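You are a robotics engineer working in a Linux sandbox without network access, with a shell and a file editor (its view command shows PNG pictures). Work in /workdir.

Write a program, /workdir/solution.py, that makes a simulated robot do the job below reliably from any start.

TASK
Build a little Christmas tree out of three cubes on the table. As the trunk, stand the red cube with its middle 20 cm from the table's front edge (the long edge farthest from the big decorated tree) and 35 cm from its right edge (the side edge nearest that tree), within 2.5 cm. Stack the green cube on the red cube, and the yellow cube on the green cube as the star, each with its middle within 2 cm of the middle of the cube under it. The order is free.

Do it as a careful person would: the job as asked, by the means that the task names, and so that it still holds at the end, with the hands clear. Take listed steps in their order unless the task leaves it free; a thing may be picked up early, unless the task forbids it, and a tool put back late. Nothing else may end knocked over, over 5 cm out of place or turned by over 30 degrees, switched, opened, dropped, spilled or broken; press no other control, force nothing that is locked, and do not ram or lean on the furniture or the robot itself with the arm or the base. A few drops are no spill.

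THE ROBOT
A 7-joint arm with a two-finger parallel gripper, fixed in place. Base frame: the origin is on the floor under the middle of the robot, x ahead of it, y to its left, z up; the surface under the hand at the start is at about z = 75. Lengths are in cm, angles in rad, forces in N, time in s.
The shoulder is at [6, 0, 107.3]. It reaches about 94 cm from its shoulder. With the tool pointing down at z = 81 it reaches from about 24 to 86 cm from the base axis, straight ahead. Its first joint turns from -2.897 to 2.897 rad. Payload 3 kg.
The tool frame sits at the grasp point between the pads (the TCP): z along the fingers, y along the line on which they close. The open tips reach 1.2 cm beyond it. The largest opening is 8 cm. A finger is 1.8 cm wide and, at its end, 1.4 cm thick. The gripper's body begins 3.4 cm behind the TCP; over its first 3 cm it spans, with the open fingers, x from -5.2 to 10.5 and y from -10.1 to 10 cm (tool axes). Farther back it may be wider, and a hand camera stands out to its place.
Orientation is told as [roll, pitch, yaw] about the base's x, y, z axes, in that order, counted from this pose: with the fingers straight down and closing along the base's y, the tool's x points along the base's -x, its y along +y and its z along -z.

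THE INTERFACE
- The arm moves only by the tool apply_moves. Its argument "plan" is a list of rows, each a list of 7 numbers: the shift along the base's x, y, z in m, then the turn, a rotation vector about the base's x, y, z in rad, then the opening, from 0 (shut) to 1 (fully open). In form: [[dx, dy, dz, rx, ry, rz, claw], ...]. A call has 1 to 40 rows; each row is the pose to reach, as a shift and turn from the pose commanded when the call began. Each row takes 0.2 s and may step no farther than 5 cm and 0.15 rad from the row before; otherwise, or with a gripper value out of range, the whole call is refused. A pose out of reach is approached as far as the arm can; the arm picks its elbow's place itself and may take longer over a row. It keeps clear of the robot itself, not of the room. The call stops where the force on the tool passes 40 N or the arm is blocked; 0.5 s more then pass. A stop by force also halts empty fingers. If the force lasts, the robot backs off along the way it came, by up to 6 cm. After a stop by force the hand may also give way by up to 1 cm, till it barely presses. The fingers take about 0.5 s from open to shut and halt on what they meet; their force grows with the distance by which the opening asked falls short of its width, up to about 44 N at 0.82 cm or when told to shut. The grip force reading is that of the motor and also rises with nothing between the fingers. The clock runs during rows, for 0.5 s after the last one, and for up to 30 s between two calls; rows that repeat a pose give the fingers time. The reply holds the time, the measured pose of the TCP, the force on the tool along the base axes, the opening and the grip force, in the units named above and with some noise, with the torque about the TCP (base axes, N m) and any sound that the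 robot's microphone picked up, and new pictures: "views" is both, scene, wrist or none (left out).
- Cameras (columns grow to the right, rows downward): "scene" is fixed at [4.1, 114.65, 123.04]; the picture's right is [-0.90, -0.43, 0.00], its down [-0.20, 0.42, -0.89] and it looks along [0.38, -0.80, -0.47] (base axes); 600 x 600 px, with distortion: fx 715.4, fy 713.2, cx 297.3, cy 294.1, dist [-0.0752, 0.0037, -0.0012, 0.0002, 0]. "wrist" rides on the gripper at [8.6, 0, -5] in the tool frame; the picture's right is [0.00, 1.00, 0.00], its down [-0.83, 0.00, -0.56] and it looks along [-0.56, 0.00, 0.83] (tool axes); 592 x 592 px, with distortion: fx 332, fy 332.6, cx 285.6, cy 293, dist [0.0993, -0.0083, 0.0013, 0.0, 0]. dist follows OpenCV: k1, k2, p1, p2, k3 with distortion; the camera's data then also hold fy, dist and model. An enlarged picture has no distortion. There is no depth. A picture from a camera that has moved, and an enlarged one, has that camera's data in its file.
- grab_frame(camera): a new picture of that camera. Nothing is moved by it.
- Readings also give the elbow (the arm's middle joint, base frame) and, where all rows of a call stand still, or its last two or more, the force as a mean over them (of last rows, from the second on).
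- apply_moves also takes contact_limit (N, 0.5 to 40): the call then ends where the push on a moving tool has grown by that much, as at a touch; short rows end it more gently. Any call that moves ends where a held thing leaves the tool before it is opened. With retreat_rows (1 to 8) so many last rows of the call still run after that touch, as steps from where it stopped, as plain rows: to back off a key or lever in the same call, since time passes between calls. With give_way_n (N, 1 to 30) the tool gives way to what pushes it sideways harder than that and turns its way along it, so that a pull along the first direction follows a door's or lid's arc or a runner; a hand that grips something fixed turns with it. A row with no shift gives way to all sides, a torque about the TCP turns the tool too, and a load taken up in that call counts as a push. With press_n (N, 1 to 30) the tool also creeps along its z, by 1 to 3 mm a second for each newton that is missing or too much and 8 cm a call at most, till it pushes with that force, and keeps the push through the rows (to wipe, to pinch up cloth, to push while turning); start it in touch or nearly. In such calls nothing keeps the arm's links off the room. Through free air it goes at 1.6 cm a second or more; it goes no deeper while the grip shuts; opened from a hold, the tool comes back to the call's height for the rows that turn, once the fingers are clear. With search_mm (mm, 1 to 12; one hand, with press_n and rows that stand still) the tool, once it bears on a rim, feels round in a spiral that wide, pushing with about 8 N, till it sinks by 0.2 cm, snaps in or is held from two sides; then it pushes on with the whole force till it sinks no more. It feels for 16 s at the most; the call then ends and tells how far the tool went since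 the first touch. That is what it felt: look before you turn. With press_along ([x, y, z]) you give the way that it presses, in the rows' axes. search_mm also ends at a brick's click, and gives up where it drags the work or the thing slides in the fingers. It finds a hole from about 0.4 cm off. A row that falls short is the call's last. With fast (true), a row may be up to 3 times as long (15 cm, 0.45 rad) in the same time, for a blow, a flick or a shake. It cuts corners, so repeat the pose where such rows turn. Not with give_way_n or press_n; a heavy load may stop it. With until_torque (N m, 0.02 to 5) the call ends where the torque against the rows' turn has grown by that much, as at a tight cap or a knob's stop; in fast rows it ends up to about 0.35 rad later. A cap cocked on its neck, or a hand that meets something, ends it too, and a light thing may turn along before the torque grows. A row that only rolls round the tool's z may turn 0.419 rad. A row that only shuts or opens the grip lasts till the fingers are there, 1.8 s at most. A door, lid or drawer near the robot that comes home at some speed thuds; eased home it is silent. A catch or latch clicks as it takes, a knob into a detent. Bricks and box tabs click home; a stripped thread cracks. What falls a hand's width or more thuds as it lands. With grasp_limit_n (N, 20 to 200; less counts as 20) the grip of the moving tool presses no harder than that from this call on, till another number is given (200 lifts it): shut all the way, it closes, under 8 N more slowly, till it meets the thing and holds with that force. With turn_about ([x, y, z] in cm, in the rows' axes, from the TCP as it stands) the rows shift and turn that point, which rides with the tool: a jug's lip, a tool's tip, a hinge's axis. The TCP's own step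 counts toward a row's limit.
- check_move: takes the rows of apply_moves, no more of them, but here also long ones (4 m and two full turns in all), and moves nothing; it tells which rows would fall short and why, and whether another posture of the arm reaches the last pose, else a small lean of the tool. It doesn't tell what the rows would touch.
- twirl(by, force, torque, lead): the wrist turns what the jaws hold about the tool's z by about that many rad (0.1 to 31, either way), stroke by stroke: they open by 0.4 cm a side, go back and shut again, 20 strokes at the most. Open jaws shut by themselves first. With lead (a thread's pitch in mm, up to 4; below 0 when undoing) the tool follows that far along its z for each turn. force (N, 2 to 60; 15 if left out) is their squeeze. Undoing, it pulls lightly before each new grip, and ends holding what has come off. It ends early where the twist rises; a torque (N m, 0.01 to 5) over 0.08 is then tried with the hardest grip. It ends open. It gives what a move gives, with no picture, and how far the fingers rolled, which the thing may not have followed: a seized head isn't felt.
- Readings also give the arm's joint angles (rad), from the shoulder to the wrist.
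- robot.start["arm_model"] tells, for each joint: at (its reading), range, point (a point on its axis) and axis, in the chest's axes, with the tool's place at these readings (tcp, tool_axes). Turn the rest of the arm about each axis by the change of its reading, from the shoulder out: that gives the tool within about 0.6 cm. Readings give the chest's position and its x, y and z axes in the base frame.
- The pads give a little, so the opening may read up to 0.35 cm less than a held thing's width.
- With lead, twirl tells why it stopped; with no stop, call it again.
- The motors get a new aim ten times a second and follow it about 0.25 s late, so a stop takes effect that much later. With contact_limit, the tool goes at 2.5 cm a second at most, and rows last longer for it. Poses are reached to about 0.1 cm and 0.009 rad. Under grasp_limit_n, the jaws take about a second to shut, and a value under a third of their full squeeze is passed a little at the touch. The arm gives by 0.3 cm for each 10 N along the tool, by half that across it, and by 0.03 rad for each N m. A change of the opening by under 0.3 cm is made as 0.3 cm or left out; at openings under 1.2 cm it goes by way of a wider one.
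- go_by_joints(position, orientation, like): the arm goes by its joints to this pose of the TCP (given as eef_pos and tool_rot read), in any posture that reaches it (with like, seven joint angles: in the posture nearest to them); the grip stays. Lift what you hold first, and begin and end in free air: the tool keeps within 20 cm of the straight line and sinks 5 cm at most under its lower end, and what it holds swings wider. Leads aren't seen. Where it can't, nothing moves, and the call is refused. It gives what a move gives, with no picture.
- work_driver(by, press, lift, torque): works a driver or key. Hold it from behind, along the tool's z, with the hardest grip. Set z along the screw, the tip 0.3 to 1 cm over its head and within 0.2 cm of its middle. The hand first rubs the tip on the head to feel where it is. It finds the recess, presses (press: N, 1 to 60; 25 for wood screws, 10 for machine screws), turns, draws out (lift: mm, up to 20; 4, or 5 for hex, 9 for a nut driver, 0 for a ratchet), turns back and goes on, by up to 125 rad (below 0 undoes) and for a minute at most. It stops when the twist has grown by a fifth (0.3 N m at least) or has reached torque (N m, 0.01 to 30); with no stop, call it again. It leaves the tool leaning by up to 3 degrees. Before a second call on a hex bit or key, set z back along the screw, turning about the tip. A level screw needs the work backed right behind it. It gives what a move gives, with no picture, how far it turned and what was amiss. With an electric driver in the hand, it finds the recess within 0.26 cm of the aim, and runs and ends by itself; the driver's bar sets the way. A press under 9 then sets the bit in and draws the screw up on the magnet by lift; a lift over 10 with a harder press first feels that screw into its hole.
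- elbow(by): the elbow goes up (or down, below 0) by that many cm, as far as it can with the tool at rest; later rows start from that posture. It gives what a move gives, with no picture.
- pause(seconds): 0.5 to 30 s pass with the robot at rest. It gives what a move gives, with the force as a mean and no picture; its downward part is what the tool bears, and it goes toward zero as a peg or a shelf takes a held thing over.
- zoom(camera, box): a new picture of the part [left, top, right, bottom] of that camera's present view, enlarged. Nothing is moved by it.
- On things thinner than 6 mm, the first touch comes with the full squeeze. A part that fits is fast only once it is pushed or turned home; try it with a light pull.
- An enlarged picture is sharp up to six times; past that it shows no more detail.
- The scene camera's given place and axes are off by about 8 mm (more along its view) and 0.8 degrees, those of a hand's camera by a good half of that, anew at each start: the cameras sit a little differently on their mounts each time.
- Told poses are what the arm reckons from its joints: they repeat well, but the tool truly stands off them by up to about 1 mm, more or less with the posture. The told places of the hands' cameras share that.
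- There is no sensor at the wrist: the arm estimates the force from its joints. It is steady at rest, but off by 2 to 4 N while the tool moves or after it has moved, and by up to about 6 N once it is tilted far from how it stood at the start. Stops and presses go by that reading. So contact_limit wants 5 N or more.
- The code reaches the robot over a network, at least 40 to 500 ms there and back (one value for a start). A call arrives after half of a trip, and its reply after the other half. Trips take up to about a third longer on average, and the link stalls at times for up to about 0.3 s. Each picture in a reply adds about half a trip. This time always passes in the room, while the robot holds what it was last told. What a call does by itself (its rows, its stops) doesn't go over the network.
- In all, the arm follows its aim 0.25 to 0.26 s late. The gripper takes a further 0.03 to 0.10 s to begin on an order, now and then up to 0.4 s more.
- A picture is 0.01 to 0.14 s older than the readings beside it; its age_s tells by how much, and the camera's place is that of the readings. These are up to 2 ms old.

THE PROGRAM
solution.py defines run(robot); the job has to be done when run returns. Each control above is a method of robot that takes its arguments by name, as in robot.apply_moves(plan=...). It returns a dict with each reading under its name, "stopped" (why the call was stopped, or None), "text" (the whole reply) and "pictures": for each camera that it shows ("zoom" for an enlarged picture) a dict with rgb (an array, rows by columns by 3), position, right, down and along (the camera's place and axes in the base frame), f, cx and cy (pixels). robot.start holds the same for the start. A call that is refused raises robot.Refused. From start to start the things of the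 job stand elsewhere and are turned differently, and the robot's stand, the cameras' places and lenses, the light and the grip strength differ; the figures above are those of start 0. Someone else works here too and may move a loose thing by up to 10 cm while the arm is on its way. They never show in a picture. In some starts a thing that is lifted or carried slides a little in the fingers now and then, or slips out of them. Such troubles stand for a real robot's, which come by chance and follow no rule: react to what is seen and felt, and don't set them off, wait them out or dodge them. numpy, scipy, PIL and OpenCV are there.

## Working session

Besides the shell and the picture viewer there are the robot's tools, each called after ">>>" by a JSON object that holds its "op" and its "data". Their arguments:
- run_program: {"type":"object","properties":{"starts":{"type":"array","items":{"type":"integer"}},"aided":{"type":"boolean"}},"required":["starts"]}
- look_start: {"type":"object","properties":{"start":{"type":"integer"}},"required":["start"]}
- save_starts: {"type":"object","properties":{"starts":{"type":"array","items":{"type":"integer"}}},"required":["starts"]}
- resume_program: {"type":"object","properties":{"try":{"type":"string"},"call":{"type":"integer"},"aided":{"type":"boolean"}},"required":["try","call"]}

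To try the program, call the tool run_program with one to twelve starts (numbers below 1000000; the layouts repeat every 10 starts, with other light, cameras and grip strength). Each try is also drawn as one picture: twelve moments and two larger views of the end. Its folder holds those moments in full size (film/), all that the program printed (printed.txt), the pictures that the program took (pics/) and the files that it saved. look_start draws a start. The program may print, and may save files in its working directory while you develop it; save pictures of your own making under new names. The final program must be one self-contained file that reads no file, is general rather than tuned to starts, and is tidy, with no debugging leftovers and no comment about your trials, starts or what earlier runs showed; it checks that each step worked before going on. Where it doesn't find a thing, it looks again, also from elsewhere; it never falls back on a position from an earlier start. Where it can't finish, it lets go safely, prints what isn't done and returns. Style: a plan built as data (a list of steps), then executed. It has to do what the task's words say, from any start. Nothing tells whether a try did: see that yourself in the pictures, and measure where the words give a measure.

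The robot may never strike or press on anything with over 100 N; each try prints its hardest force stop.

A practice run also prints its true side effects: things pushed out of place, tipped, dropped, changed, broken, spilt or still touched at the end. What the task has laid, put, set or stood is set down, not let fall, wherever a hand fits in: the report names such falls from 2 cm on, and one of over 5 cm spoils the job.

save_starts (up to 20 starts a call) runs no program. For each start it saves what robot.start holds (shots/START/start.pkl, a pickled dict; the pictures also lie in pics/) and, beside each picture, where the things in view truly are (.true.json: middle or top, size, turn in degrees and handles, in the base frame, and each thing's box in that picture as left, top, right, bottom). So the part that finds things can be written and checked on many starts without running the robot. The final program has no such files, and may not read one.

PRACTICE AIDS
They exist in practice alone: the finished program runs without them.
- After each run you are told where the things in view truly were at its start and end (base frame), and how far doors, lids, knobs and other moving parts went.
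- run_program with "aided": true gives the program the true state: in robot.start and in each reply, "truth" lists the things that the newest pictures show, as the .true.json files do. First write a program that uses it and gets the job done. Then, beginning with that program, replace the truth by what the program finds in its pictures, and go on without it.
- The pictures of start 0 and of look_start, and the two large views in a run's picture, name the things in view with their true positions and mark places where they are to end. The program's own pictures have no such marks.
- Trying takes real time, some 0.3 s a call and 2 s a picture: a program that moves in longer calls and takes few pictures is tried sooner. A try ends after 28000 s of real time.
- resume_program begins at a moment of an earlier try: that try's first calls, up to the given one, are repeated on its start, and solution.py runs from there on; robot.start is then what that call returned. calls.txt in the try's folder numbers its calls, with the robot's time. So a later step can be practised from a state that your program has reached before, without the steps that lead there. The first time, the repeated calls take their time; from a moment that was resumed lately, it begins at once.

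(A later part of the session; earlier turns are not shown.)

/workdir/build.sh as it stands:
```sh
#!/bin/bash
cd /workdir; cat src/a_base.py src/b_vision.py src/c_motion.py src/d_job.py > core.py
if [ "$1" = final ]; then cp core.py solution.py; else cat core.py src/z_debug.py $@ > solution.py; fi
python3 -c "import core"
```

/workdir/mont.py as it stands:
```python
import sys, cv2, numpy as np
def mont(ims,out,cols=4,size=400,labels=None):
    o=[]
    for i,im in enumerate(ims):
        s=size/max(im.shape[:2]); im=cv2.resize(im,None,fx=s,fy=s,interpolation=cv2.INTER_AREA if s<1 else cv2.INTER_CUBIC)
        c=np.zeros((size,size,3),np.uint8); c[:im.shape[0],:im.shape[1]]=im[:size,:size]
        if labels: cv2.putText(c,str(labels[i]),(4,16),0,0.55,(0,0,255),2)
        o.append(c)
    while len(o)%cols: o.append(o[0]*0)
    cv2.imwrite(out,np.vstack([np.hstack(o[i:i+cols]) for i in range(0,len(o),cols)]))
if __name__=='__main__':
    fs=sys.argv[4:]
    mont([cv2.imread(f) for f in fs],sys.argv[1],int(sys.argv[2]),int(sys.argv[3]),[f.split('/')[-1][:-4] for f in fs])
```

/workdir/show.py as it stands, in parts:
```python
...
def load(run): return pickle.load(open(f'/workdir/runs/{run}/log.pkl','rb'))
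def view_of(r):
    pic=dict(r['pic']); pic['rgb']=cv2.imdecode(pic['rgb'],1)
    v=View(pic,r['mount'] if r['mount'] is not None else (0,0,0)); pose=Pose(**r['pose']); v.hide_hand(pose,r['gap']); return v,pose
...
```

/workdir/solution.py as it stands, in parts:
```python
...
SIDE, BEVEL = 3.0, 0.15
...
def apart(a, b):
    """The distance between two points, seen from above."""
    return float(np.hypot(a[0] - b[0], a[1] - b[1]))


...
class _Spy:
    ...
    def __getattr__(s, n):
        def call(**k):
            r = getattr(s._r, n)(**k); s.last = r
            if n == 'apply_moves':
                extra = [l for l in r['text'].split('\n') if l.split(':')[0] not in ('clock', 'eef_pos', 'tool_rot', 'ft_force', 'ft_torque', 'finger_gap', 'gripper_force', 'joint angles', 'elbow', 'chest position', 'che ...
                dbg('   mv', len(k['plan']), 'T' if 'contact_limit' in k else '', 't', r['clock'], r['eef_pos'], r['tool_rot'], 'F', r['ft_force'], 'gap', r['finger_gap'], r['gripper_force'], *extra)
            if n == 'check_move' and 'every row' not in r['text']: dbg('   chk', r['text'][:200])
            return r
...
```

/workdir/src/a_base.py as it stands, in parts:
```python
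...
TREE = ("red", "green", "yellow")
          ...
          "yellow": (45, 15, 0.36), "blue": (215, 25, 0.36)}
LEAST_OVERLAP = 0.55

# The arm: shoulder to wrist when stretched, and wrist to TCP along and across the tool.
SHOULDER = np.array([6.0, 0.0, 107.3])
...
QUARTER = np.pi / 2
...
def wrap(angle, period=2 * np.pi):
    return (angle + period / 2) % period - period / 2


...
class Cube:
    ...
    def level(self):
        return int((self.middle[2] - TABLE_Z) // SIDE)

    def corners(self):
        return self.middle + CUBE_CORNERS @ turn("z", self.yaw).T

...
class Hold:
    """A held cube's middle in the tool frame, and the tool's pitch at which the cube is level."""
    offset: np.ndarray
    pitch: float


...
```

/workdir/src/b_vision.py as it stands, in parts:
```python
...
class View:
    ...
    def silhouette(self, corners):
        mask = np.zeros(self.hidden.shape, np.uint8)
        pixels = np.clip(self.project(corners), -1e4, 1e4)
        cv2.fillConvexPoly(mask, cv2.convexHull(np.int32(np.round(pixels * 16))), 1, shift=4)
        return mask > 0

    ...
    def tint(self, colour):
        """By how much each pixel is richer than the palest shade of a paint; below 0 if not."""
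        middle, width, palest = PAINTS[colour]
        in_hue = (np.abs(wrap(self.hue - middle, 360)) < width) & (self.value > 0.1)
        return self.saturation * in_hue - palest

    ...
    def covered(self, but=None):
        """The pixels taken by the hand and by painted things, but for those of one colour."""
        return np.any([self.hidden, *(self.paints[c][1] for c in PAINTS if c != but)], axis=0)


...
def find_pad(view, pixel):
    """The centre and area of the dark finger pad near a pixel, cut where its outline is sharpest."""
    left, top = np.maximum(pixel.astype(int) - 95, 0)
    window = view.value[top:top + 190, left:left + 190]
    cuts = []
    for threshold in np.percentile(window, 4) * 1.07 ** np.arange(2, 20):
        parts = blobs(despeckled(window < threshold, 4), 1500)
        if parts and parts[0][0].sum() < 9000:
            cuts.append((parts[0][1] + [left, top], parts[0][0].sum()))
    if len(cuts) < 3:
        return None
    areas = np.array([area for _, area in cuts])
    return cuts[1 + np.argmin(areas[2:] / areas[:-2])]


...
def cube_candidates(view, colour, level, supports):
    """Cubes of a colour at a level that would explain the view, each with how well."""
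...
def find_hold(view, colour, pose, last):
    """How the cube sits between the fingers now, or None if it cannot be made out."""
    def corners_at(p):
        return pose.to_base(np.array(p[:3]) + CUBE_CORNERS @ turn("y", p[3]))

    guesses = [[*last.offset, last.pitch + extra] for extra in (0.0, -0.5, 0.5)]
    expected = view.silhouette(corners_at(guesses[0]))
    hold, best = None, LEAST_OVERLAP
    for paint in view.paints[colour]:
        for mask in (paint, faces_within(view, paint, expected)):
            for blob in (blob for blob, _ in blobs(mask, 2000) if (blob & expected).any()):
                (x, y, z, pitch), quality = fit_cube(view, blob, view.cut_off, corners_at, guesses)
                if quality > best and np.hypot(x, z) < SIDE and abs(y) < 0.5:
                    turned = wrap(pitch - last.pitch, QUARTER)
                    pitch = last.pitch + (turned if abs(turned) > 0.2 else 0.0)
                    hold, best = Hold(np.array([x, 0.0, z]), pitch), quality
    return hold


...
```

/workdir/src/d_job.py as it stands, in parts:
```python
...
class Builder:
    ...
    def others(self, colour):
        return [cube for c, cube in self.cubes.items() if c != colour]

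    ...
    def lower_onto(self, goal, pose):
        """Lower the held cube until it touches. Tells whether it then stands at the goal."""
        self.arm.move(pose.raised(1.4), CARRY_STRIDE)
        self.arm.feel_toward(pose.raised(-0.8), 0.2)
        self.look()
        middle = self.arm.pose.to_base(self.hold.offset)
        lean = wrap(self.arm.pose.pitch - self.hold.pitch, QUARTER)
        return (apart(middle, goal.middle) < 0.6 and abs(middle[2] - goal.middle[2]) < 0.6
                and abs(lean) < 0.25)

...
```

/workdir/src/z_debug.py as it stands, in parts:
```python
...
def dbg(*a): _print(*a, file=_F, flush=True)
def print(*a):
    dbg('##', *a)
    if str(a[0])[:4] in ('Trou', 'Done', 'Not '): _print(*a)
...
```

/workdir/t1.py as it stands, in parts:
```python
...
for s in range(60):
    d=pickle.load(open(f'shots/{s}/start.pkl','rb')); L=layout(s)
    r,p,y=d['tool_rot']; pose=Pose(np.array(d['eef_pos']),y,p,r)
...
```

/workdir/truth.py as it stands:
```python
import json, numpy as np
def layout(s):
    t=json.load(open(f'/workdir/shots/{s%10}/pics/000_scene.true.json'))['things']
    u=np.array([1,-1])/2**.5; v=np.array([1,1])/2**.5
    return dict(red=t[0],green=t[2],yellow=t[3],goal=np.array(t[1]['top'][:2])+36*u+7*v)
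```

View /workdir/pics/a.png

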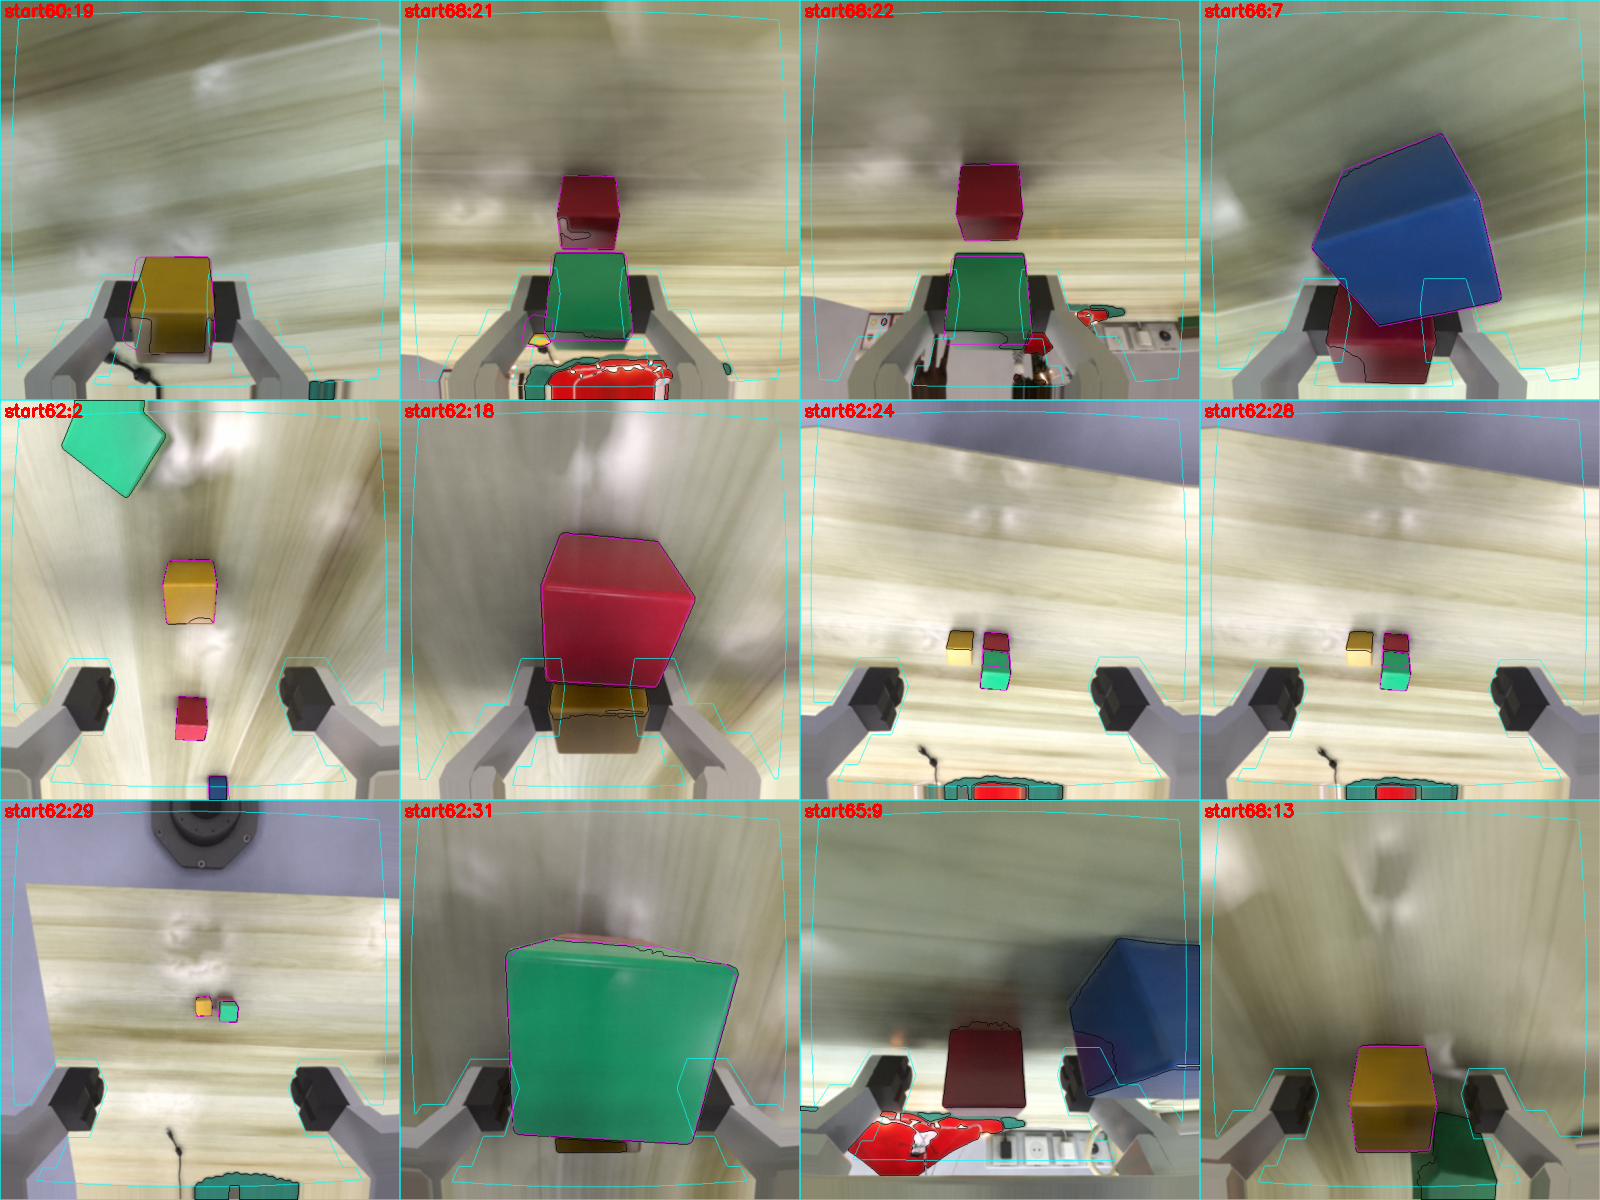

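```bash
cd /workdir && python3 - <<'E'
import glob,re,collections
C=collections.Counter()
for r in sorted(glob.glob('/workdir/runs/0[01][0-9]*/dbg.txt')):
    if int(r.split('/')[-2][:3])<9: continue
    for blk in open(r).read().split('## ')[1:]:
        k=blk.split('\n')[0]
        if k.startswith(('inspect','place','measure')) and 'FAULT' not in blk:
            n=blk.count('\n look'); C[k,n]+=1
            if k.startswith('inspect') and n>1 or k.startswith('place') and n>2: print(r,k,n)
print(sorted(C.items()))
E
cat > t8.py <<'E'
import sys,glob,os
from show import *
from multiprocessing import Pool
def f(run):
    run=os.path.basename(run); r=load(run)[-1]; v,pose=view_of(r); K={c:Cube(**x) for c,x in r['known'].items()}; o=[]
    for lv,c in enumerate(TREE):
        if c not in K: return run,None
        q=max([q for _,q in cube_candidates(v,c,lv,[K[TREE[lv-1]]] if lv else [])]+[0])
        e=v.silhouette(K[c].corners()); o.append(f"{c} q={q:.2f} paint={(v.paints[c][1]&e).sum()/e.sum():.2f} agree={(((v.tint(c)>0)|v.covered(but=c))&e).sum()/e.sum():.2f}")
    return run,o
with Pool(4) as p:
    for x in p.map(f,sorted(glob.glob('/workdir/runs/01[0-4]*'))): print(*x)
E
python3 t8.py
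```

```text
/workdir/runs/014_start60/dbg.txt place yellow 3
/workdir/runs/014_start68/dbg.txt place green 3
[(('inspect green', 1), 65), (('inspect red', 1), 65), (('inspect yellow', 1), 62), (('measure spot', 0), 37), (('measure spot', 1), 63), (('place green', 1), 2), (('place green', 2), 63), (('place green', 3), 1), (('place red', 0), 8), (('place red', 1), 2), (('place red', 2), 64), (('place yellow', 1), 3), (('place yellow', 2), 59), (('place yellow', 3), 1)]
010_start100 ['red q=0.89 paint=0.46 agree=0.88', 'green q=0.92 paint=0.52 agree=0.90', 'yellow q=0.95 paint=0.92 agree=0.92']
010_start1009 ['red q=0.93 paint=0.47 agree=0.92', 'green q=0.96 paint=0.54 agree=0.91', 'yellow q=0.97 paint=0.96 agree=0.96']
010_start201 ['red q=0.92 paint=0.50 agree=0.87', 'green q=0.95 paint=0.57 agree=0.87', 'yellow q=0.98 paint=0.93 agree=0.94']
010_start302 ['red q=0.93 paint=0.47 agree=0.91', 'green q=0.94 paint=0.51 agree=0.92', 'yellow q=0.93 paint=0.96 agree=0.96']
010_start403 ['red q=0.92 paint=0.49 agree=0.89', 'green q=0.96 paint=0.54 agree=0.90', 'yellow q=0.98 paint=0.94 agree=0.94']
010_start504 ['red q=0.92 paint=0.48 agree=0.92', 'green q=0.97 paint=0.55 agree=0.93', 'yellow q=0.98 paint=0.95 agree=0.95']
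010_start605 ['red q=0.93 paint=0.48 agree=0.90', 'green q=0.96 paint=0.50 agree=0.90', 'yellow q=0.98 paint=0.94 agree=0.94']
010_start706 ['red q=0.93 paint=0.49 agree=0.91', 'green q=0.97 paint=0.54 agree=0.91', 'yellow q=0.97 paint=0.94 agree=0.94']
010_start807 ['red q=0.89 paint=0.46 agree=0.87', 'green q=0.93 paint=0.53 agree=0.89', 'yellow q=0.94 paint=0.91 agree=0.91']
010_start908 ['red q=0.94 paint=0.49 agree=0.90', 'green q=0.95 paint=0.53 agree=0.90', 'yellow q=0.97 paint=0.95 agree=0.95']
011_start30 ['red q=0.92 paint=0.47 agree=0.88', 'green q=0.92 paint=0.44 agree=0.79', 'yellow q=0.97 paint=0.95 agree=0.98']
011_start31 ['red q=0.92 paint=0.48 agree=0.91', 'green q=0.96 paint=0.53 agree=0.91', 'yellow q=0.98 paint=0.94 agree=0.94']
011_start32 ['red q=0.93 paint=0.48 agree=0.90', 'green q=0.94 paint=0.51 agree=0.89', 'yellow q=0.96 paint=0.96 agree=0.97']
011_start33 ['red q=0.93 paint=0.50 agree=0.89', 'green q=0.95 paint=0.54 agree=0.90', 'yellow q=0.96 paint=0.96 agree=0.96']
011_start34 ['red q=0.91 paint=0.47 agree=0.92', 'green q=0.97 paint=0.52 agree=0.92', 'yellow q=0.97 paint=0.93 agree=0.93']
011_start35 ['red q=0.91 paint=0.46 agree=0.94', 'green q=0.96 paint=0.51 agree=0.94', 'yellow q=0.97 paint=0.95 agree=0.95']
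011_start36 ['red q=0.92 paint=0.49 agree=0.93', 'green q=0.97 paint=0.53 agree=0.90', 'yellow q=0.97 paint=0.96 agree=0.96']
011_start37 ['red q=0.90 paint=0.49 agree=0.88', 'green q=0.94 paint=0.52 agree=0.89', 'yellow q=0.98 paint=0.94 agree=0.94']
011_start38 ['red q=0.93 paint=0.53 agree=0.90', 'green q=0.95 paint=0.55 agree=0.92', 'yellow q=0.97 paint=0.94 agree=0.95']
011_start39 ['red q=0.91 paint=0.47 agree=0.88', 'green q=0.95 paint=0.52 agree=0.88', 'yellow q=0.97 paint=0.92 agree=0.92']
012_start40 ['red q=0.93 paint=0.53 agree=0.88', 'green q=0.96 paint=0.55 agree=0.92', 'yellow q=0.97 paint=0.93 agree=0.94']
012_start41 ['red q=0.89 paint=0.48 agree=0.86', 'green q=0.93 paint=0.53 agree=0.89', 'yellow q=0.97 paint=0.92 agree=0.92']
012_start42 ['red q=0.92 paint=0.49 agree=0.92', 'green q=0.95 paint=0.54 agree=0.92', 'yellow q=0.98 paint=0.91 agree=0.91']
012_start43 ['red q=0.90 paint=0.44 agree=0.83', 'green q=0.95 paint=0.47 agree=0.83', 'yellow q=0.96 paint=0.90 agree=0.90']
012_start44 ['red q=0.94 paint=0.47 agree=0.94', 'green q=0.97 paint=0.52 agree=0.95', 'yellow q=0.99 paint=0.96 agree=0.96']
012_start45 ['red q=0.91 paint=0.47 agree=0.89', 'green q=0.94 paint=0.51 agree=0.88', 'yellow q=0.97 paint=0.95 agree=0.95']
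012_start46 ['red q=0.92 paint=0.49 agree=0.92', 'green q=0.96 paint=0.54 agree=0.93', 'yellow q=0.98 paint=0.96 agree=0.96']
012_start47 ['red q=0.89 paint=0.50 agree=0.88', 'green q=0.94 paint=0.55 agree=0.89', 'yellow q=0.97 paint=0.95 agree=0.95']
012_start48 ['red q=0.93 paint=0.50 agree=0.92', 'green q=0.95 paint=0.54 agree=0.92', 'yellow q=0.98 paint=0.97 agree=0.97']
012_start49 ['red q=0.91 paint=0.47 agree=0.91', 'green q=0.96 paint=0.55 agree=0.91', 'yellow q=0.96 paint=0.90 agree=0.93']
013_start41 ['red q=0.89 paint=0.47 agree=0.86', 'green q=0.93 paint=0.54 agree=0.89', 'yellow q=0.97 paint=0.92 agree=0.93']
013_start50 ['red q=0.96 paint=0.50 agree=0.90', 'green q=0.93 paint=0.54 agree=0.88', 'yellow q=0.95 paint=0.98 agree=0.98']
013_start51 ['red q=0.86 paint=0.44 agree=0.89', 'green q=0.94 paint=0.51 agree=0.93', 'yellow q=0.95 paint=0.93 agree=0.93']
013_start52 ['red q=0.92 paint=0.47 agree=0.93', 'green q=0.95 paint=0.52 agree=0.94', 'yellow q=0.96 paint=0.93 agree=0.93']
013_start53 ['red q=0.90 paint=0.49 agree=0.87', 'green q=0.96 paint=0.54 agree=0.89', 'yellow q=0.95 paint=0.91 agree=0.92']
013_start54 ['red q=0.90 paint=0.49 agree=0.93', 'green q=0.97 paint=0.52 agree=0.91', 'yellow q=0.96 paint=0.95 agree=0.95']
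013_start55 ['red q=0.95 paint=0.53 agree=0.92', 'green q=0.95 paint=0.59 agree=0.90', 'yellow q=0.98 paint=0.95 agree=0.95']
013_start56 ['red q=0.94 paint=0.50 agree=0.93', 'green q=0.97 paint=0.55 agree=0.93', 'yellow q=0.98 paint=0.96 agree=0.96']
013_start57 ['red q=0.90 paint=0.50 agree=0.90', 'green q=0.93 paint=0.47 agree=0.83', 'yellow q=0.98 paint=0.98 agree=0.98']
013_start58 ['red q=0.95 paint=0.47 agree=0.92', 'green q=0.95 paint=0.51 agree=0.94', 'yellow q=0.95 paint=0.97 agree=0.97']
013_start59 ['red q=0.91 paint=0.53 agree=0.91', 'green q=0.94 paint=0.53 agree=0.88', 'yellow q=0.97 paint=0.94 agree=0.94']
014_start60 ['red q=0.92 paint=0.50 agree=0.88', 'green q=0.97 paint=0.58 agree=0.93', 'yellow q=0.96 paint=0.95 agree=0.95']
014_start61 ['red q=0.91 paint=0.50 agree=0.87', 'green q=0.94 paint=0.57 agree=0.87', 'yellow q=0.96 paint=0.91 agree=0.93']
014_start62 ['red q=0.92 paint=0.45 agree=0.91', 'green q=0.95 paint=0.44 agree=0.83', 'yellow q=0.97 paint=0.94 agree=0.94']
014_start63 ['red q=0.95 paint=0.46 agree=0.91', 'green q=0.94 paint=0.45 agree=0.82', 'yellow q=0.93 paint=0.97 agree=0.97']
014_start64 None
014_start65 ['red q=0.90 paint=0.47 agree=0.91', 'green q=0.96 paint=0.51 agree=0.92', 'yellow q=0.97 paint=0.94 agree=0.94']
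014_start66 ['red q=0.93 paint=0.51 agree=0.92', 'green q=0.96 paint=0.53 agree=0.92', 'yellow q=0.97 paint=0.94 agree=0.95']
014_start67 ['red q=0.87 paint=0.48 agree=0.87', 'green q=0.94 paint=0.52 agree=0.88', 'yellow q=0.97 paint=0.95 agree=0.95']
014_start68 ['red q=0.95 paint=0.53 agree=0.88', 'green q=0.93 paint=0.52 agree=0.87', 'yellow q=0.94 paint=0.92 agree=0.92']
014_start69 ['red q=0.92 paint=0.54 agree=0.89', 'green q=0.96 paint=0.51 agree=0.82', 'yellow q=0.98 paint=0.93 agree=0.93']
```

```bash
cd /workdir && python3 - <<'E'
def sub(p,a,b):
    s=open(p).read(); assert s.count(a)==1,(p,a); open(p,'w').write(s.replace(a,b))
sub('src/a_base.py','''    """A held cube's middle in the tool frame, and the tool's pitch at which the cube is level."""
    offset: np.ndarray
    pitch: float
''','''    """How a cube sits between the fingers."""
    offset: np.ndarray  # its middle, in the tool frame
    pitch: float  # the tool's pitch at which the cube is level
    turned: float = 0.0  # how far it has turned since it was grasped
''')
sub('src/b_vision.py','''    hold, best = None, LEAST_OVERLAP
''','''    as_grasped = last.pitch - last.turned
    hold, best = None, LEAST_OVERLAP
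''')
sub('src/b_vision.py','''                    turned = wrap(pitch - last.pitch, QUARTER)
                    pitch = last.pitch + (turned if abs(turned) > 0.2 else 0.0)
                    hold, best = Hold(np.array([x, 0.0, z]), pitch), quality
''','''                    turned = wrap(pitch - as_grasped, QUARTER)
                    turned = turned if abs(turned) > LEAST_TURN_SEEN else 0.0
                    hold, best = Hold(np.array([x, 0.0, z]), as_grasped + turned, turned), quality
''')
sub('src/a_base.py','''LEAST_OVERLAP = 0.55
''','''LEAST_OVERLAP = 0.55
LEAST_TURN_SEEN = 0.24
''')
sub('src/d_job.py','abs(lean) < 0.25','abs(lean) < 0.3')
import pickle,json,collections
C=collections.Counter()
for s in range(60):
    st=pickle.load(open(f'shots/{s}/start.pkl','rb')); t=json.load(open(f'shots/{s}/pics/000_scene.true.json'))['things']
    C[tuple(round(v,0) for v in st['chest position']), tuple(sorted({x['centre'][2] for x in t if x['name']=='cube'})), tuple({tuple(x['size']) for x in t if x['name']=='cube'})]+=1
print(C)
E
./build.sh final; awk 'length>100{print FILENAME": "FNR": "length}' src/[a-d]*.py; python3 -m pyflakes solution.py; python3 - <<'E'
import re,ast
s=open('/workdir/solution.py').read(); t=ast.parse(s)
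names=[n.name for n in ast.walk(t) if isinstance(n,(ast.FunctionDef,ast.ClassDef))]+re.findall(r'\b[A-Z][A-Z_]{1,}\b',s)+[a.asname or a.name for n in ast.walk(t) if isinstance(n,(ast.Import,ast.ImportFrom)) for a in n.names]
print('used once:',[n for n in set(names) if len(re.findall(r'\b'+n+r'\b',s))<2])
E
cat src/d_job.py
```

```text
Counter({((-0.0, 0.0, 107.0), (76.5,), ((3.0, 3.0, 3.0),)): 60})
src/b_vision.py: 110: 101
src/d_job.py: 266: 103
used once: ['BORDER_REPLICATE', 'TCP', 'CHAIN_APPROX_NONE', 'CC_STAT_AREA', 'RETR_EXTERNAL', 'run', 'INTER_LINEAR', 'THRESH_OTSU']

# ---------------------------------------------------------------- the steps

class Builder:
    """Carries out the steps of a plan and keeps track of what it has seen."""

    def __init__(self, robot):
        self.robot = robot
        self.arm = Arm(robot)
        self.mount_error = None
        self.spot = None
        self.spot_measured = False
        self.cubes = {}
        self.in_view = {}
        self.held = None
        self.hold = None

    def execute(self, plan):
        for step, *arguments in plan:
            print(step.__name__.replace("_", " "), *arguments)
            step(self, *arguments)

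    def built(self):
        """How many cubes of the tree stand as they should, counted from the trunk up."""
        for count, colour in enumerate(TREE):
            cube = self.cubes.get(colour)
            if cube is None or self.spot is None or cube.level != count:
                return count
            tolerance = STACK_TOLERANCE if count else TRUNK_TOLERANCE
            if apart(cube.middle, self.place_in_tree(count).middle) > tolerance:
                return count
        return len(TREE)

    def place_in_tree(self, level):
        below = self.cubes[TREE[level - 1]] if level else self.spot
        return Cube(at_level(below.middle, level), below.yaw)

    def others(self, colour):
        return [cube for c, cube in self.cubes.items() if c != colour]

    def height_over(self, level):
        """The height at which the hand, and a cube in it, pass over cubes at this level."""
        margin = 3.2 - (self.arm.pose.axes @ self.hold.offset)[2] if self.held else 6.0
        return TABLE_Z + (level + 1) * SIDE + margin

    def passing_height(self):
        levels = [cube.level for cube in self.cubes.values()]
        return self.height_over(max(levels, default=len(TREE) - 1))

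    def carry_to(self, goal):
        """Carry the held cube low over the table, and higher only near stacked cubes."""
        stacked = [cube.middle for cube in self.cubes.values() if cube.level]
        low = self.height_over(0)
        free = list(takewhile(lambda pose: all(apart(pose.place, top) > 12 for top in stacked),
                              way_between(self.arm.pose, goal, 1.0)))
        if stacked and free:
            self.arm.travel(free[-1].at_height(low), low, CARRY_STRIDE)
        self.arm.travel(goal, self.passing_height(), CARRY_STRIDE)

    def picture(self, camera):
        return self.robot.grab_frame(camera=camera)["pictures"][camera]

    def look(self):
        """Take a picture with the hand camera and note the cubes that it shows well."""
        picture = self.picture("wrist")
        if self.mount_error is None:
            self.mount_error = find_mount_error(picture, self.arm.pose, self.arm.gap)
        view = View(picture) if self.mount_error is None else View(picture, self.mount_error)
        view.hide_hand(self.arm.pose, self.arm.gap)
        self.in_view = {colour: cube
                        for colour, cube in find_cubes(view, self.cubes, self.held).items()
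                        if apart(cube.middle, self.arm.pose.place) < 10 or is_in_sight(view, cube)}
        self.cubes.update(self.in_view)
        if self.held:
            self.check_grip()
            self.hold = find_hold(view, self.held, self.arm.pose, self.hold) or self.hold
        return view

    def look_from(self, pose):
        self.arm.rise_to(self.passing_height())
        self.arm.aim_gap(FULL_GAP)
        self.arm.move(pose)
        return self.look()

    def look_at_tree(self, side=0.0):
        """Look at the trunk's place from low enough to see the sides of stacked cubes."""
        yaw = bearing(self.spot.middle) + side
        self.look_from(Pose(self.spot.middle - 13 * heading(yaw), yaw).at_height(TABLE_Z + 16))

    def grips_cube(self):
        return SIDE - 0.7 < self.arm.gap < 1.45 * SIDE

    def check_grip(self):
        if not self.grips_cube():
            raise StepFailed(f"the {self.held} cube has left the fingers")

    def choose(self, options, purpose):
        for pose, gap in options:
            if self.arm.can_come_down_to(pose):
                return pose, gap
        raise StepFailed(f"the hand has no room or reach to {purpose}")

    def survey(self):
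        """Find the cubes and the table's corner afresh, from as many places as it takes."""
        self.cubes = {}
        rough = find_cubes(View(self.picture("scene")), {})
        places = [cube.middle for cube in rough.values()] or [self.arm.pose.place]
        ahead = bearing(self.spot.middle if self.spot else np.median(places, axis=0))
        if self.spot:
            self.look()
            self.look_at_tree()
        for side, *stance in LOOKOUTS:
            if self.spot and all(colour in self.cubes for colour in TREE):
                return
            earlier = dict(self.cubes)
            view = self.look_from(lookout(ahead + side, *stance))
            self.cubes.update(earlier)
            self.spot = self.spot or find_trunk_spot(view)
        self.cubes = {**rough, **self.cubes}
        missing = [f"the {colour} cube" for colour in TREE if colour not in self.cubes]
        if missing or not self.spot:
            raise StepFailed("cannot find " + (" or ".join(missing) or "the table's corner"))

    def measure_spot(self):
        """Measure the trunk's place again from close above the table's corner."""
        for inside, height in ((20, 24), (26, 30), (22, 34)):
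            if self.spot_measured:
                return
            yaw = self.spot.yaw
            place = (self.spot.middle + (15 - FROM_FRONT) * heading(yaw)
                     + (inside - FROM_RIGHT) * heading(yaw + QUARTER))
            spot = find_trunk_spot(self.look_from(
                lookout(bearing(place), np.clip(apart(place, SHOULDER), 35, 70), height, 0.45)))
            if spot:
                self.spot_measured = apart(spot.middle, self.spot.middle) < 2.0
                self.spot = spot
        if not self.spot_measured:
            self.spot = None
            raise StepFailed("the views of the table's edges do not agree")

    def pick(self, colour):
        """Grasp a cube where it is last seen to be, and lift it."""
        clutter, fresh = (), False
        for _ in range(7):
            cube = self.cubes[colour]
            grasp, gap = self.choose(grasps(cube, self.others(colour), clutter, self.arm.pose),
                                     f"grasp the {colour} cube")
            self.arm.aim_gap(gap)
            if fresh and self.arm.is_over(grasp, 1.5) and self.close_on(colour, grasp, gap):
                self.arm.rise_to(self.height_over(0), CARRY_STRIDE)
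                self.look()
                return
            self.arm.travel(grasp.raised(7), self.passing_height())
            clutter, fresh = find_clutter(self.look(), cube.middle), colour in self.in_view
            if not fresh:
                self.look_from(grasp.raised(17))
                if colour not in self.in_view:
                    raise StepFailed(f"the {colour} cube is not where it was")
        raise StepFailed(f"the {colour} cube could not be grasped")

    def close_on(self, colour, grasp, gap):
        """Come down around the cube and shut the fingers if it is still there."""
        cube = self.cubes[colour]
        self.arm.move(grasp.raised(5))
        self.arm.feel_toward(grasp, 0.6)
        if self.arm.pose.place[2] > grasp.place[2] + 0.5:
            return False
        view = self.look()
        there = colour in self.in_view or shows_paint(view, colour, cube)
        if not there or apart(self.cubes[colour].middle, cube.middle) > 0.8:
            return False
        self.arm.set_gap(0.0)
        if not self.grips_cube():
            self.arm.set_gap(gap)
            return False
        pose = self.arm.pose
        offset = (self.cubes.pop(colour).middle - pose.place) @ pose.axes
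        self.held, self.hold = colour, Hold(offset * [1, 0, 1], pose.pitch)
        return True

    def place(self, colour):
        """Stand the held cube at its place in the tree."""
        level = TREE.index(colour)

        def target(close):
            if close and level and (self.built() < level or TREE[level - 1] not in self.in_view):
                raise StepFailed(f"what the {colour} cube should stand on is not in place")
            return self.place_in_tree(level)

        self.set_down(target)

    def set_aside(self):
        """Stand the held cube on a free part of the table near the tree."""
        ring = [self.spot.middle + 12 * heading(angle) for angle in np.arange(16) * QUARTER / 4]

        def cost(place):
            room = min([9.0, *(apart(place, cube.middle) for cube in self.cubes.values())])
            return apart(place, self.arm.pose.place) - 10 * room

        self.set_down(lambda close: Cube(min(ring, key=cost), self.spot.yaw))

    def set_down(self, target):
        """Bring the held cube over its target, lower it until it bears, and let go."""
        for attempt in range(7):
            goal = target(close=attempt > 0)
            pose, gap = self.choose(settings(goal, self.hold, self.others(None), self.arm.pose),
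                                    f"set the {self.held} cube down")
            if attempt and self.arm.is_over(pose, 1.0) and self.lower_onto(goal, pose):
                self.release(gap)
                return
            self.carry_to(pose.at_height(self.height_over(max(goal.level - 1, 0))))
            self.look()
        raise StepFailed(f"the {self.held} cube could not be set down")

    def lower_onto(self, goal, pose):
        """Lower the held cube until it touches. Tells whether it then stands at the goal."""
        self.arm.move(pose.raised(1.4), CARRY_STRIDE)
        self.arm.feel_toward(pose.raised(-0.8), 0.2)
        self.look()
        middle = self.arm.pose.to_base(self.hold.offset)
        lean = wrap(self.arm.pose.pitch - self.hold.pitch, QUARTER)
        return (apart(middle, goal.middle) < 0.6 and abs(middle[2] - goal.middle[2]) < 0.6
                and abs(lean) < 0.3)

    def release(self, gap):
        pose = self.arm.pose
        self.arm.set_gap(gap)
        self.cubes[self.held] = Cube(pose.to_base(self.hold.offset), pose.yaw)
        self.held = None
        self.arm.rise_to(self.passing_height(), 2.0)

    def inspect(self, colour):
        """See that the tree stands as it should up to this cube."""
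        count = TREE.index(colour) + 1
        for side in (0.0, 0.7, -0.7):
            self.look_at_tree(side)
            if all(c in self.in_view for c in TREE[:count]) and self.built() >= count:
                return
        raise StepFailed(f"the tree does not stand right up to the {colour} cube")

    def free_hand(self):
        """Put away what the hand still holds and rise clear of the cubes."""
        if self.held and self.grips_cube():
            self.set_aside()
        self.held = None
        self.arm.rise_to(CLEAR_HEIGHT)

    def let_go(self):
        """Lower what the hand still holds until it bears, open, and rise clear."""
        if self.held and self.grips_cube():
            self.arm.feel_toward(self.arm.pose.at_height(TABLE_Z + 1.3), 0.3)
            self.release(RELEASE_GAP)
        self.arm.rise_to(CLEAR_HEIGHT)


# ---------------------------------------------------------------- the plan

TAKE_STOCK = [(Builder.free_hand,), (Builder.survey,), (Builder.measure_spot,)]
GIVE_UP = [(Builder.let_go,)]


def building_plan(cubes, spot, built):
    """The steps that finish the tree, when so many of its cubes already stand right."""
    to_do = TREE[built:]
    in_the_way = [colour for colour in to_do
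                  if cubes[colour].level or not built and apart(cubes[colour].middle, spot.middle) < 6]
    in_the_way.sort(key=lambda colour: (-cubes[colour].level, colour == to_do[0]))
    if in_the_way and in_the_way[-1] == to_do[0]:
        in_the_way.pop()
    plan = []
    for colour in in_the_way:
        plan += [(Builder.pick, colour), (Builder.set_aside,)]
    for colour in to_do:
        plan += [(Builder.pick, colour), (Builder.place, colour), (Builder.inspect, colour)]
    return plan or [(Builder.inspect, TREE[-1])]


def run(robot):
    builder = Builder(robot)

    def succeeds(plan):
        try:
            builder.execute(plan)
        except (StepFailed, robot.Refused, ValueError, cv2.error) as trouble:
            print("Trouble:", trouble)
            return False
        return True

    for _ in range(ROUNDS):
        if succeeds(TAKE_STOCK) and succeeds(
                building_plan(builder.cubes, builder.spot, builder.built())):
            print("Done: the red, green and yellow cubes stand stacked at the trunk's place.")
            return
    succeeds(GIVE_UP)
    unplaced = TREE[min(builder.built(), len(TREE) - 1):]
    print("Not done. Not seen to stand in the tree:", ", ".join(unplaced))
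python3.13: No module named pyflakes
```

```bash
cd /workdir && python3 - <<'E'
def sub(p,a,b):
    s=open(p).read(); assert s.count(a)==1,(p,a); open(p,'w').write(s.replace(a,b))
sub('src/b_vision.py','The centre and area of the dark finger pad near a pixel, cut where its outline is sharpest.','The centre and area of the dark finger pad near a pixel, cut at its sharpest outline.')
sub('src/d_job.py','''    """The steps that finish the tree, when so many of its cubes already stand right."""
    to_do = TREE[built:]
    in_the_way = [colour for colour in to_do
                  if cubes[colour].level or not built and apart(cubes[colour].middle, spot.middle) < 6]
    in_the_way.sort(key=lambda colour: (-cubes[colour].level, colour == to_do[0]))
''','''    """The steps that finish the tree, when so many of its cubes already stand right.

    Cubes that are stacked wrongly or block the trunk's place are first set aside, from the
    top down, unless the last of them is the one that is needed next.
    """
    def blocks(cube):
        return cube.level > 0 or (built == 0 and apart(cube.middle, spot.middle) < 2 * SIDE)

    to_do = TREE[built:]
    in_the_way = sorted((colour for colour in to_do if blocks(cubes[colour])),
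                        key=lambda colour: (-cubes[colour].level, colour == to_do[0]))
''')
sub('src/d_job.py','''    def others(self, colour):
''','''    def others(self, colour=None):
''')
sub('src/d_job.py','self.others(None)','self.others()')
E
./build.sh final; awk 'length>100{print FILENAME": "FNR": "length}' solution.py; grep -nE "dbg|open\(|pickle|truth|FAULT" solution.py; wc -l solution.py; md5sum solution.py
```

```text
963 solution.py
0c871356ffd2dbaf6f1c7dfdb36a50e1  solution.py
```

>>> {"op": "run_program", "data": {"starts": [2110,3221,4332,5443,6554,7665,8776,9887,10998,12009,13121,14235]}}

```text
start 2110: the program ran to its end; ended at 114 s after 75 calls; force stops 0; side effects: none; picture: runs/015_start2110/film.png
truly, at the start (base frame, cm): cube middle [29.2, 75.6, 76.5], turned -64.0 degrees; table front edge top [7.1, 63.6, 75.0], turned -45.0 degrees; cube middle [59.8, 48.5, 76.5], turned -167.0 degrees; cube middle [47.9, 56.1, 76.5], turned -58.0 degrees
truly, at the end (base frame, cm): cube middle [37.7, 42.8, 76.5], turned -45.0 degrees; table front edge top [7.1, 63.6, 75.0], turned -45.0 degrees; cube middle [37.6, 42.7, 79.5], turned -135.0 degrees; cube middle [37.5, 42.6, 82.5], turned -44.0 degrees; cube middle [22.3, 73.8, 76.5], turned -45.0 degrees
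free hand
survey
measure spot
pick red
place red
inspect red
pick green
place green
inspect green
pick yellow
place yellow
inspect yellow
Done: the red, green and yellow cubes stand stacked at the trunk's place.

start 3221: the program ran to its end; ended at 137 s after 78 calls; force stops 0; side effects: none; picture: runs/015_start3221/film.png
truly, at the start (base frame, cm): cube middle [32.1, 82.6, 76.5], turned -62.0 degrees; table front edge top [3.5, 67.2, 75.0], turned -45.0 degrees; cube middle [62.7, 56.8, 76.5], turned -21.0 degrees; cube middle [47.0, 70.1, 76.5], turned 125.0 degrees
truly, at the end (base frame, cm): cube middle [34.3, 46.3, 76.5], turned -44.0 degrees; table front edge top [3.5, 67.2, 75.0], turned -45.0 degrees; cube middle [34.3, 46.2, 79.5], turned -44.0 degrees; cube middle [34.3, 46.3, 82.5], turned 136.0 degrees
free hand
survey
measure spot
pick red
place red
inspect red
pick green
place green
inspect green
pick yellow
place yellow
inspect yellow
Done: the red, green and yellow cubes stand stacked at the trunk's place.

start 4332: the program ran to its end; ended at 100 s after 71 calls; force stops 0; side effects: none; picture: runs/015_start4332/film.png
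truly, at the start (base frame, cm): cube middle [41.9, 69.1, 76.5], turned 44.0 degrees; table front edge top [10.6, 67.2, 75.0], turned -45.0 degrees; cube middle [61.4, 55.9, 76.5], turned -81.0 degrees; cube middle [53.5, 58.9, 76.5], turned -41.0 degrees
truly, at the end (base frame, cm): cube middle [41.8, 46.6, 76.5], turned 45.0 degrees; table front edge top [10.6, 67.2, 75.0], turned -45.0 degrees; cube middle [41.9, 46.7, 79.5], turned -45.0 degrees; cube middle [42.0, 46.7, 82.5], turned -45.0 degrees
free hand
survey
measure spot
pick red
place red
inspect red
pick green
place green
inspect green
pick yellow
place yellow
inspect yellow
Done: the red, green and yellow cubes stand stacked at the trunk's place.

start 5443: the program ran to its end; ended at 110 s after 75 calls; force stops 0; side effects: none; picture: runs/015_start5443/film.png
truly, at the start (base frame, cm): cube middle [33.4, 69.5, 76.5], turned 123.0 degrees; table front edge top [7.1, 63.6, 75.0], turned -45.0 degrees; cube middle [59.0, 50.2, 76.5], turned 68.0 degrees; cube middle [47.7, 58.9, 76.5], turned -17.0 degrees
truly, at the end (base frame, cm): cube middle [37.9, 42.9, 76.5], turned 135.0 degrees; table front edge top [7.1, 63.6, 75.0], turned -45.0 degrees; cube middle [37.9, 43.0, 79.5], turned 45.0 degrees; cube middle [37.9, 43.0, 82.5], turned -46.0 degrees
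free hand
survey
measure spot
pick red
place red
inspect red
pick green
place green
inspect green
pick yellow
place yellow
inspect yellow
Done: the red, green and yellow cubes stand stacked at the trunk's place.

start 6554: the program ran to its end; ended at 99 s after 71 calls; force stops 0; side effects: none; picture: runs/015_start6554/film.png
truly, at the start (base frame, cm): cube middle [38.1, 67.4, 76.5], turned -68.0 degrees; table front edge top [14.1, 63.6, 75.0], turned -45.0 degrees; cube middle [65.8, 45.7, 76.5], turned -21.0 degrees; cube middle [58.0, 50.1, 76.5], turned -23.0 degrees
truly, at the end (base frame, cm): cube middle [45.0, 42.9, 76.5], turned -45.0 degrees; table front edge top [14.1, 63.6, 75.0], turned -45.0 degrees; cube middle [45.0, 42.8, 79.5], turned -45.0 degrees; cube middle [45.0, 42.8, 82.5], turned -44.0 degrees; cube middle [29.2, 68.8, 76.5], turned -45.0 degrees
free hand
survey
measure spot
pick red
place red
inspect red
pick green
place green
inspect green
pick yellow
place yellow
inspect yellow
Done: the red, green and yellow cubes stand stacked at the trunk's place.

start 7665: the program ran to its end; ended at 109 s after 73 calls; force stops 0; side effects: none; picture: runs/015_start7665/film.png
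truly, at the start (base frame, cm): cube middle [37.5, 78.6, 76.5], turned -33.0 degrees; table front edge top [10.6, 67.2, 75.0], turned -45.0 degrees; cube middle [61.4, 61.1, 76.5], turned 80.0 degrees; cube middle [48.8, 68.2, 76.5], turned 27.0 degrees
truly, at the end (base frame, cm): cube middle [41.4, 46.2, 76.5], turned -46.0 degrees; table front edge top [10.6, 67.2, 75.0], turned -45.0 degrees; cube middle [41.3, 46.1, 79.5], turned 45.0 degrees; cube middle [41.4, 46.2, 82.5], turned 45.0 degrees; cube middle [31.2, 77.9, 76.5], turned -45.0 degrees
truly, parts that move: read key slides from 0 (shut) to 2 (open) mm: -0 at the start, -0 to -0 on the way, -0 at the end
free hand
survey
measure spot
pick red
place red
inspect red
pick green
place green
inspect green
pick yellow
place yellow
inspect yellow
Done: the red, green and yellow cubes stand stacked at the trunk's place.

start 8776: the program ran to its end; ended at 93 s after 73 calls; force stops 0; side effects: none; picture: runs/015_start8776/film.png
truly, at the start (base frame, cm): cube middle [36.2, 69.4, 76.5], turned -147.0 degrees; table front edge top [10.6, 67.2, 75.0], turned -45.0 degrees; cube middle [58.6, 53.4, 76.5], turned 72.0 degrees; cube middle [43.1, 62.7, 76.5], turned -23.0 degrees; cube middle [24.9, 71.6, 76.5], turned -45.0 degrees
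truly, at the end (base frame, cm): cube middle [41.6, 46.7, 76.5], turned -135.0 degrees; table front edge top [10.6, 67.2, 75.0], turned -45.0 degrees; cube middle [41.6, 46.8, 79.5], turned 44.0 degrees; cube middle [41.7, 47.0, 82.5], turned -46.0 degrees; cube middle [24.9, 71.6, 76.5], turned -45.0 degrees
free hand
survey
measure spot
pick red
place red
inspect red
pick green
place green
inspect green
pick yellow
place yellow
inspect yellow
Done: the red, green and yellow cubes stand stacked at the trunk's place.

start 9887: the program ran to its end; ended at 103 s after 73 calls; force stops 0; side effects: none; picture: runs/015_start9887/film.png
truly, at the start (base frame, cm): cube middle [46.4, 59.6, 76.5], turned -151.0 degrees; table front edge top [17.7, 46.0, 75.0], turned -45.0 degrees; cube middle [75.9, 36.5, 76.5], turned 112.0 degrees; cube middle [59.2, 48.0, 76.5], turned -15.0 degrees; cube middle [39.2, 57.6, 76.5], turned -45.0 degrees
truly, at the end (base frame, cm): cube middle [48.2, 25.3, 76.5], turned -134.0 degrees; table front edge top [17.7, 46.0, 75.0], turned -45.0 degrees; cube middle [48.2, 25.3, 79.5], turned 136.0 degrees; cube middle [48.2, 25.3, 82.5], turned -44.0 degrees; cube middle [39.2, 57.6, 76.5], turned -45.0 degrees
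free hand
survey
measure spot
pick red
place red
inspect red
pick green
place green
inspect green
pick yellow
place yellow
inspect yellow
Done: the red, green and yellow cubes stand stacked at the trunk's place.

start 10998: the program ran to its end; ended at 140 s after 77 calls; force stops 0; side effects: none; picture: runs/015_start10998/film.png
truly, at the start (base frame, cm): cube middle [43.3, 73.3, 76.5], turned -32.0 degrees; table front edge top [10.6, 67.2, 75.0], turned -45.0 degrees; cube middle [65.0, 56.6, 76.5], turned -160.0 degrees; cube middle [59.8, 58.4, 76.5], turned -51.0 degrees; barrel plug middle [72.0, 62.4, 75.5], turned 153.0 degrees
truly, at the end (base frame, cm): cube middle [41.5, 46.2, 76.5], turned -46.0 degrees; table front edge top [10.6, 67.2, 75.0], turned -45.0 degrees; cube middle [41.5, 46.3, 79.5], turned -136.0 degrees; cube middle [41.6, 46.3, 82.5], turned -45.0 degrees; cube middle [30.6, 77.3, 76.5], turned -45.0 degrees
truly, parts that move: read key slides from 0 (shut) to 2 (open) mm: -0 at the start, -0 to -0 on the way, -0 at the end
free hand
survey
measure spot
pick red
place red
inspect red
pick green
place green
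inspect green
pick yellow
place yellow
inspect yellow
Done: the red, green and yellow cubes stand stacked at the trunk's place.

start 12009: the program ran to its end; ended at 125 s after 75 calls; force stops 0; side effects: none; picture: runs/015_start12009/film.png
truly, at the start (base frame, cm): cube middle [37.5, 69.1, 76.5], turned -38.0 degrees; table front edge top [10.6, 67.2, 75.0], turned -45.0 degrees; cube middle [62.0, 49.0, 76.5], turned -21.0 degrees; cube middle [55.9, 51.1, 76.5], turned -130.0 degrees
truly, at the end (base frame, cm): cube middle [41.2, 46.9, 76.5], turned -45.0 degrees; table front edge top [10.6, 67.2, 75.0], turned -45.0 degrees; cube middle [41.3, 46.8, 79.5], turned -45.0 degrees; cube middle [41.3, 46.8, 82.5], turned -135.0 degrees; cube middle [25.4, 72.1, 76.5], turned -45.0 degrees
free hand
survey
measure spot
pick red
place red
inspect red
pick green
place green
inspect green
pick yellow
place yellow
inspect yellow
Done: the red, green and yellow cubes stand stacked at the trunk's place.

start 13121: the program ran to its end; ended at 117 s after 79 calls; force stops 0; side effects: none; picture: runs/015_start13121/film.png
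truly, at the start (base frame, cm): cube middle [32.1, 82.6, 76.5], turned -62.0 degrees; table front edge top [3.5, 67.2, 75.0], turned -45.0 degrees; cube middle [62.7, 56.8, 76.5], turned -21.0 degrees; cube middle [46.9, 70.2, 76.5], turned 125.0 degrees
truly, at the end (base frame, cm): cube middle [34.4, 46.4, 76.5], turned -45.0 degrees; table front edge top [3.5, 67.2, 75.0], turned -45.0 degrees; cube middle [34.3, 46.4, 79.5], turned -45.0 degrees; cube middle [34.5, 46.6, 82.5], turned 134.0 degrees
free hand
survey
measure spot
pick red
place red
inspect red
pick green
place green
inspect green
pick yellow
place yellow
inspect yellow
Done: the red, green and yellow cubes stand stacked at the trunk's place.

start 14235: the program ran to its end; ended at 100 s after 73 calls; force stops 0; side effects: none; picture: runs/015_start14235/film.png
truly, at the start (base frame, cm): cube middle [37.4, 78.6, 76.5], turned -33.0 degrees; table front edge top [10.6, 67.2, 75.0], turned -45.0 degrees; cube middle [61.4, 61.1, 76.5], turned 80.0 degrees; cube middle [48.8, 68.2, 76.5], turned 27.0 degrees
truly, at the end (base frame, cm): cube middle [41.5, 46.8, 76.5], turned -46.0 degrees; table front edge top [10.6, 67.2, 75.0], turned -45.0 degrees; cube middle [41.5, 46.8, 79.5], turned 44.0 degrees; cube middle [41.8, 47.1, 82.5], turned 44.0 degrees; cube middle [31.2, 77.9, 76.5], turned -45.0 degrees
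truly, parts that move: read key slides from 0 (shut) to 2 (open) mm: -0 at the start, -0 to -0 on the way, -0 at the end
free hand
survey
measure spot
pick red
place red
inspect red
pick green
place green
inspect green
pick yellow
place yellow
inspect yellow
Done: the red, green and yellow cubes stand stacked at the trunk's place.
```

```bash
cd /workdir && python3 - <<'E'
import numpy as np, glob, cv2
from truth import layout
from mont import mont
R={2110:[(37.7,42.8),(37.6,42.7),(37.5,42.6)],3221:[(34.3,46.3),(34.3,46.2),(34.3,46.3)],4332:[(41.8,46.6),(41.9,46.7),(42.0,46.7)],5443:[(37.9,42.9),(37.9,43.0),(37.9,43.0)],
6554:[(45.0,42.9),(45.0,42.8),(45.0,42.8)],7665:[(41.4,46.2),(41.3,46.1),(41.4,46.2)],8776:[(41.6,46.7),(41.6,46.8),(41.7,47.0)],9887:[(48.2,25.3)]*3,10998:[(41.5,46.2),(41.5,46.3),(41.6,46.3)],
12009:[(41.2,46.9),(41.3,46.8),(41.3,46.8)],13121:[(34.4,46.4),(34.3,46.4),(34.5,46.6)],14235:[(41.5,46.8),(41.5,46.8),(41.8,47.1)]}
ims=[]
for s,p in R.items():
    print(s, np.linalg.norm(np.diff([layout(s)['goal'],*p],axis=0),axis=1).round(2))
    ims.append(cv2.imread(sorted(glob.glob(f'runs/015_start{s}/pics/*wrist*.png')+glob.glob(f'runs/015_start{s}/pics/*wrist*.jpg'))[-1]))
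mont(ims,'pics/a.png',6,270,[str(s) for s in R])
E
cmp solution.py runs/015_start2110/solution.py && echo same
```

```text
2110 [0.35 0.14 0.14]
3221 [0.56 0.1  0.1 ]
4332 [0.8  0.14 0.1 ]
5443 [0.53 0.1  0.  ]
6554 [0.53 0.1  0.  ]
7665 [0.63 0.14 0.14]
8776 [0.59 0.1  0.22]
9887 [0.22 0.   0.  ]
10998 [0.7 0.1 0.1]
12009 [0.28 0.14 0.  ]
13121 [0.58 0.1  0.28]
14235 [0.51 0.   0.42]
same
```

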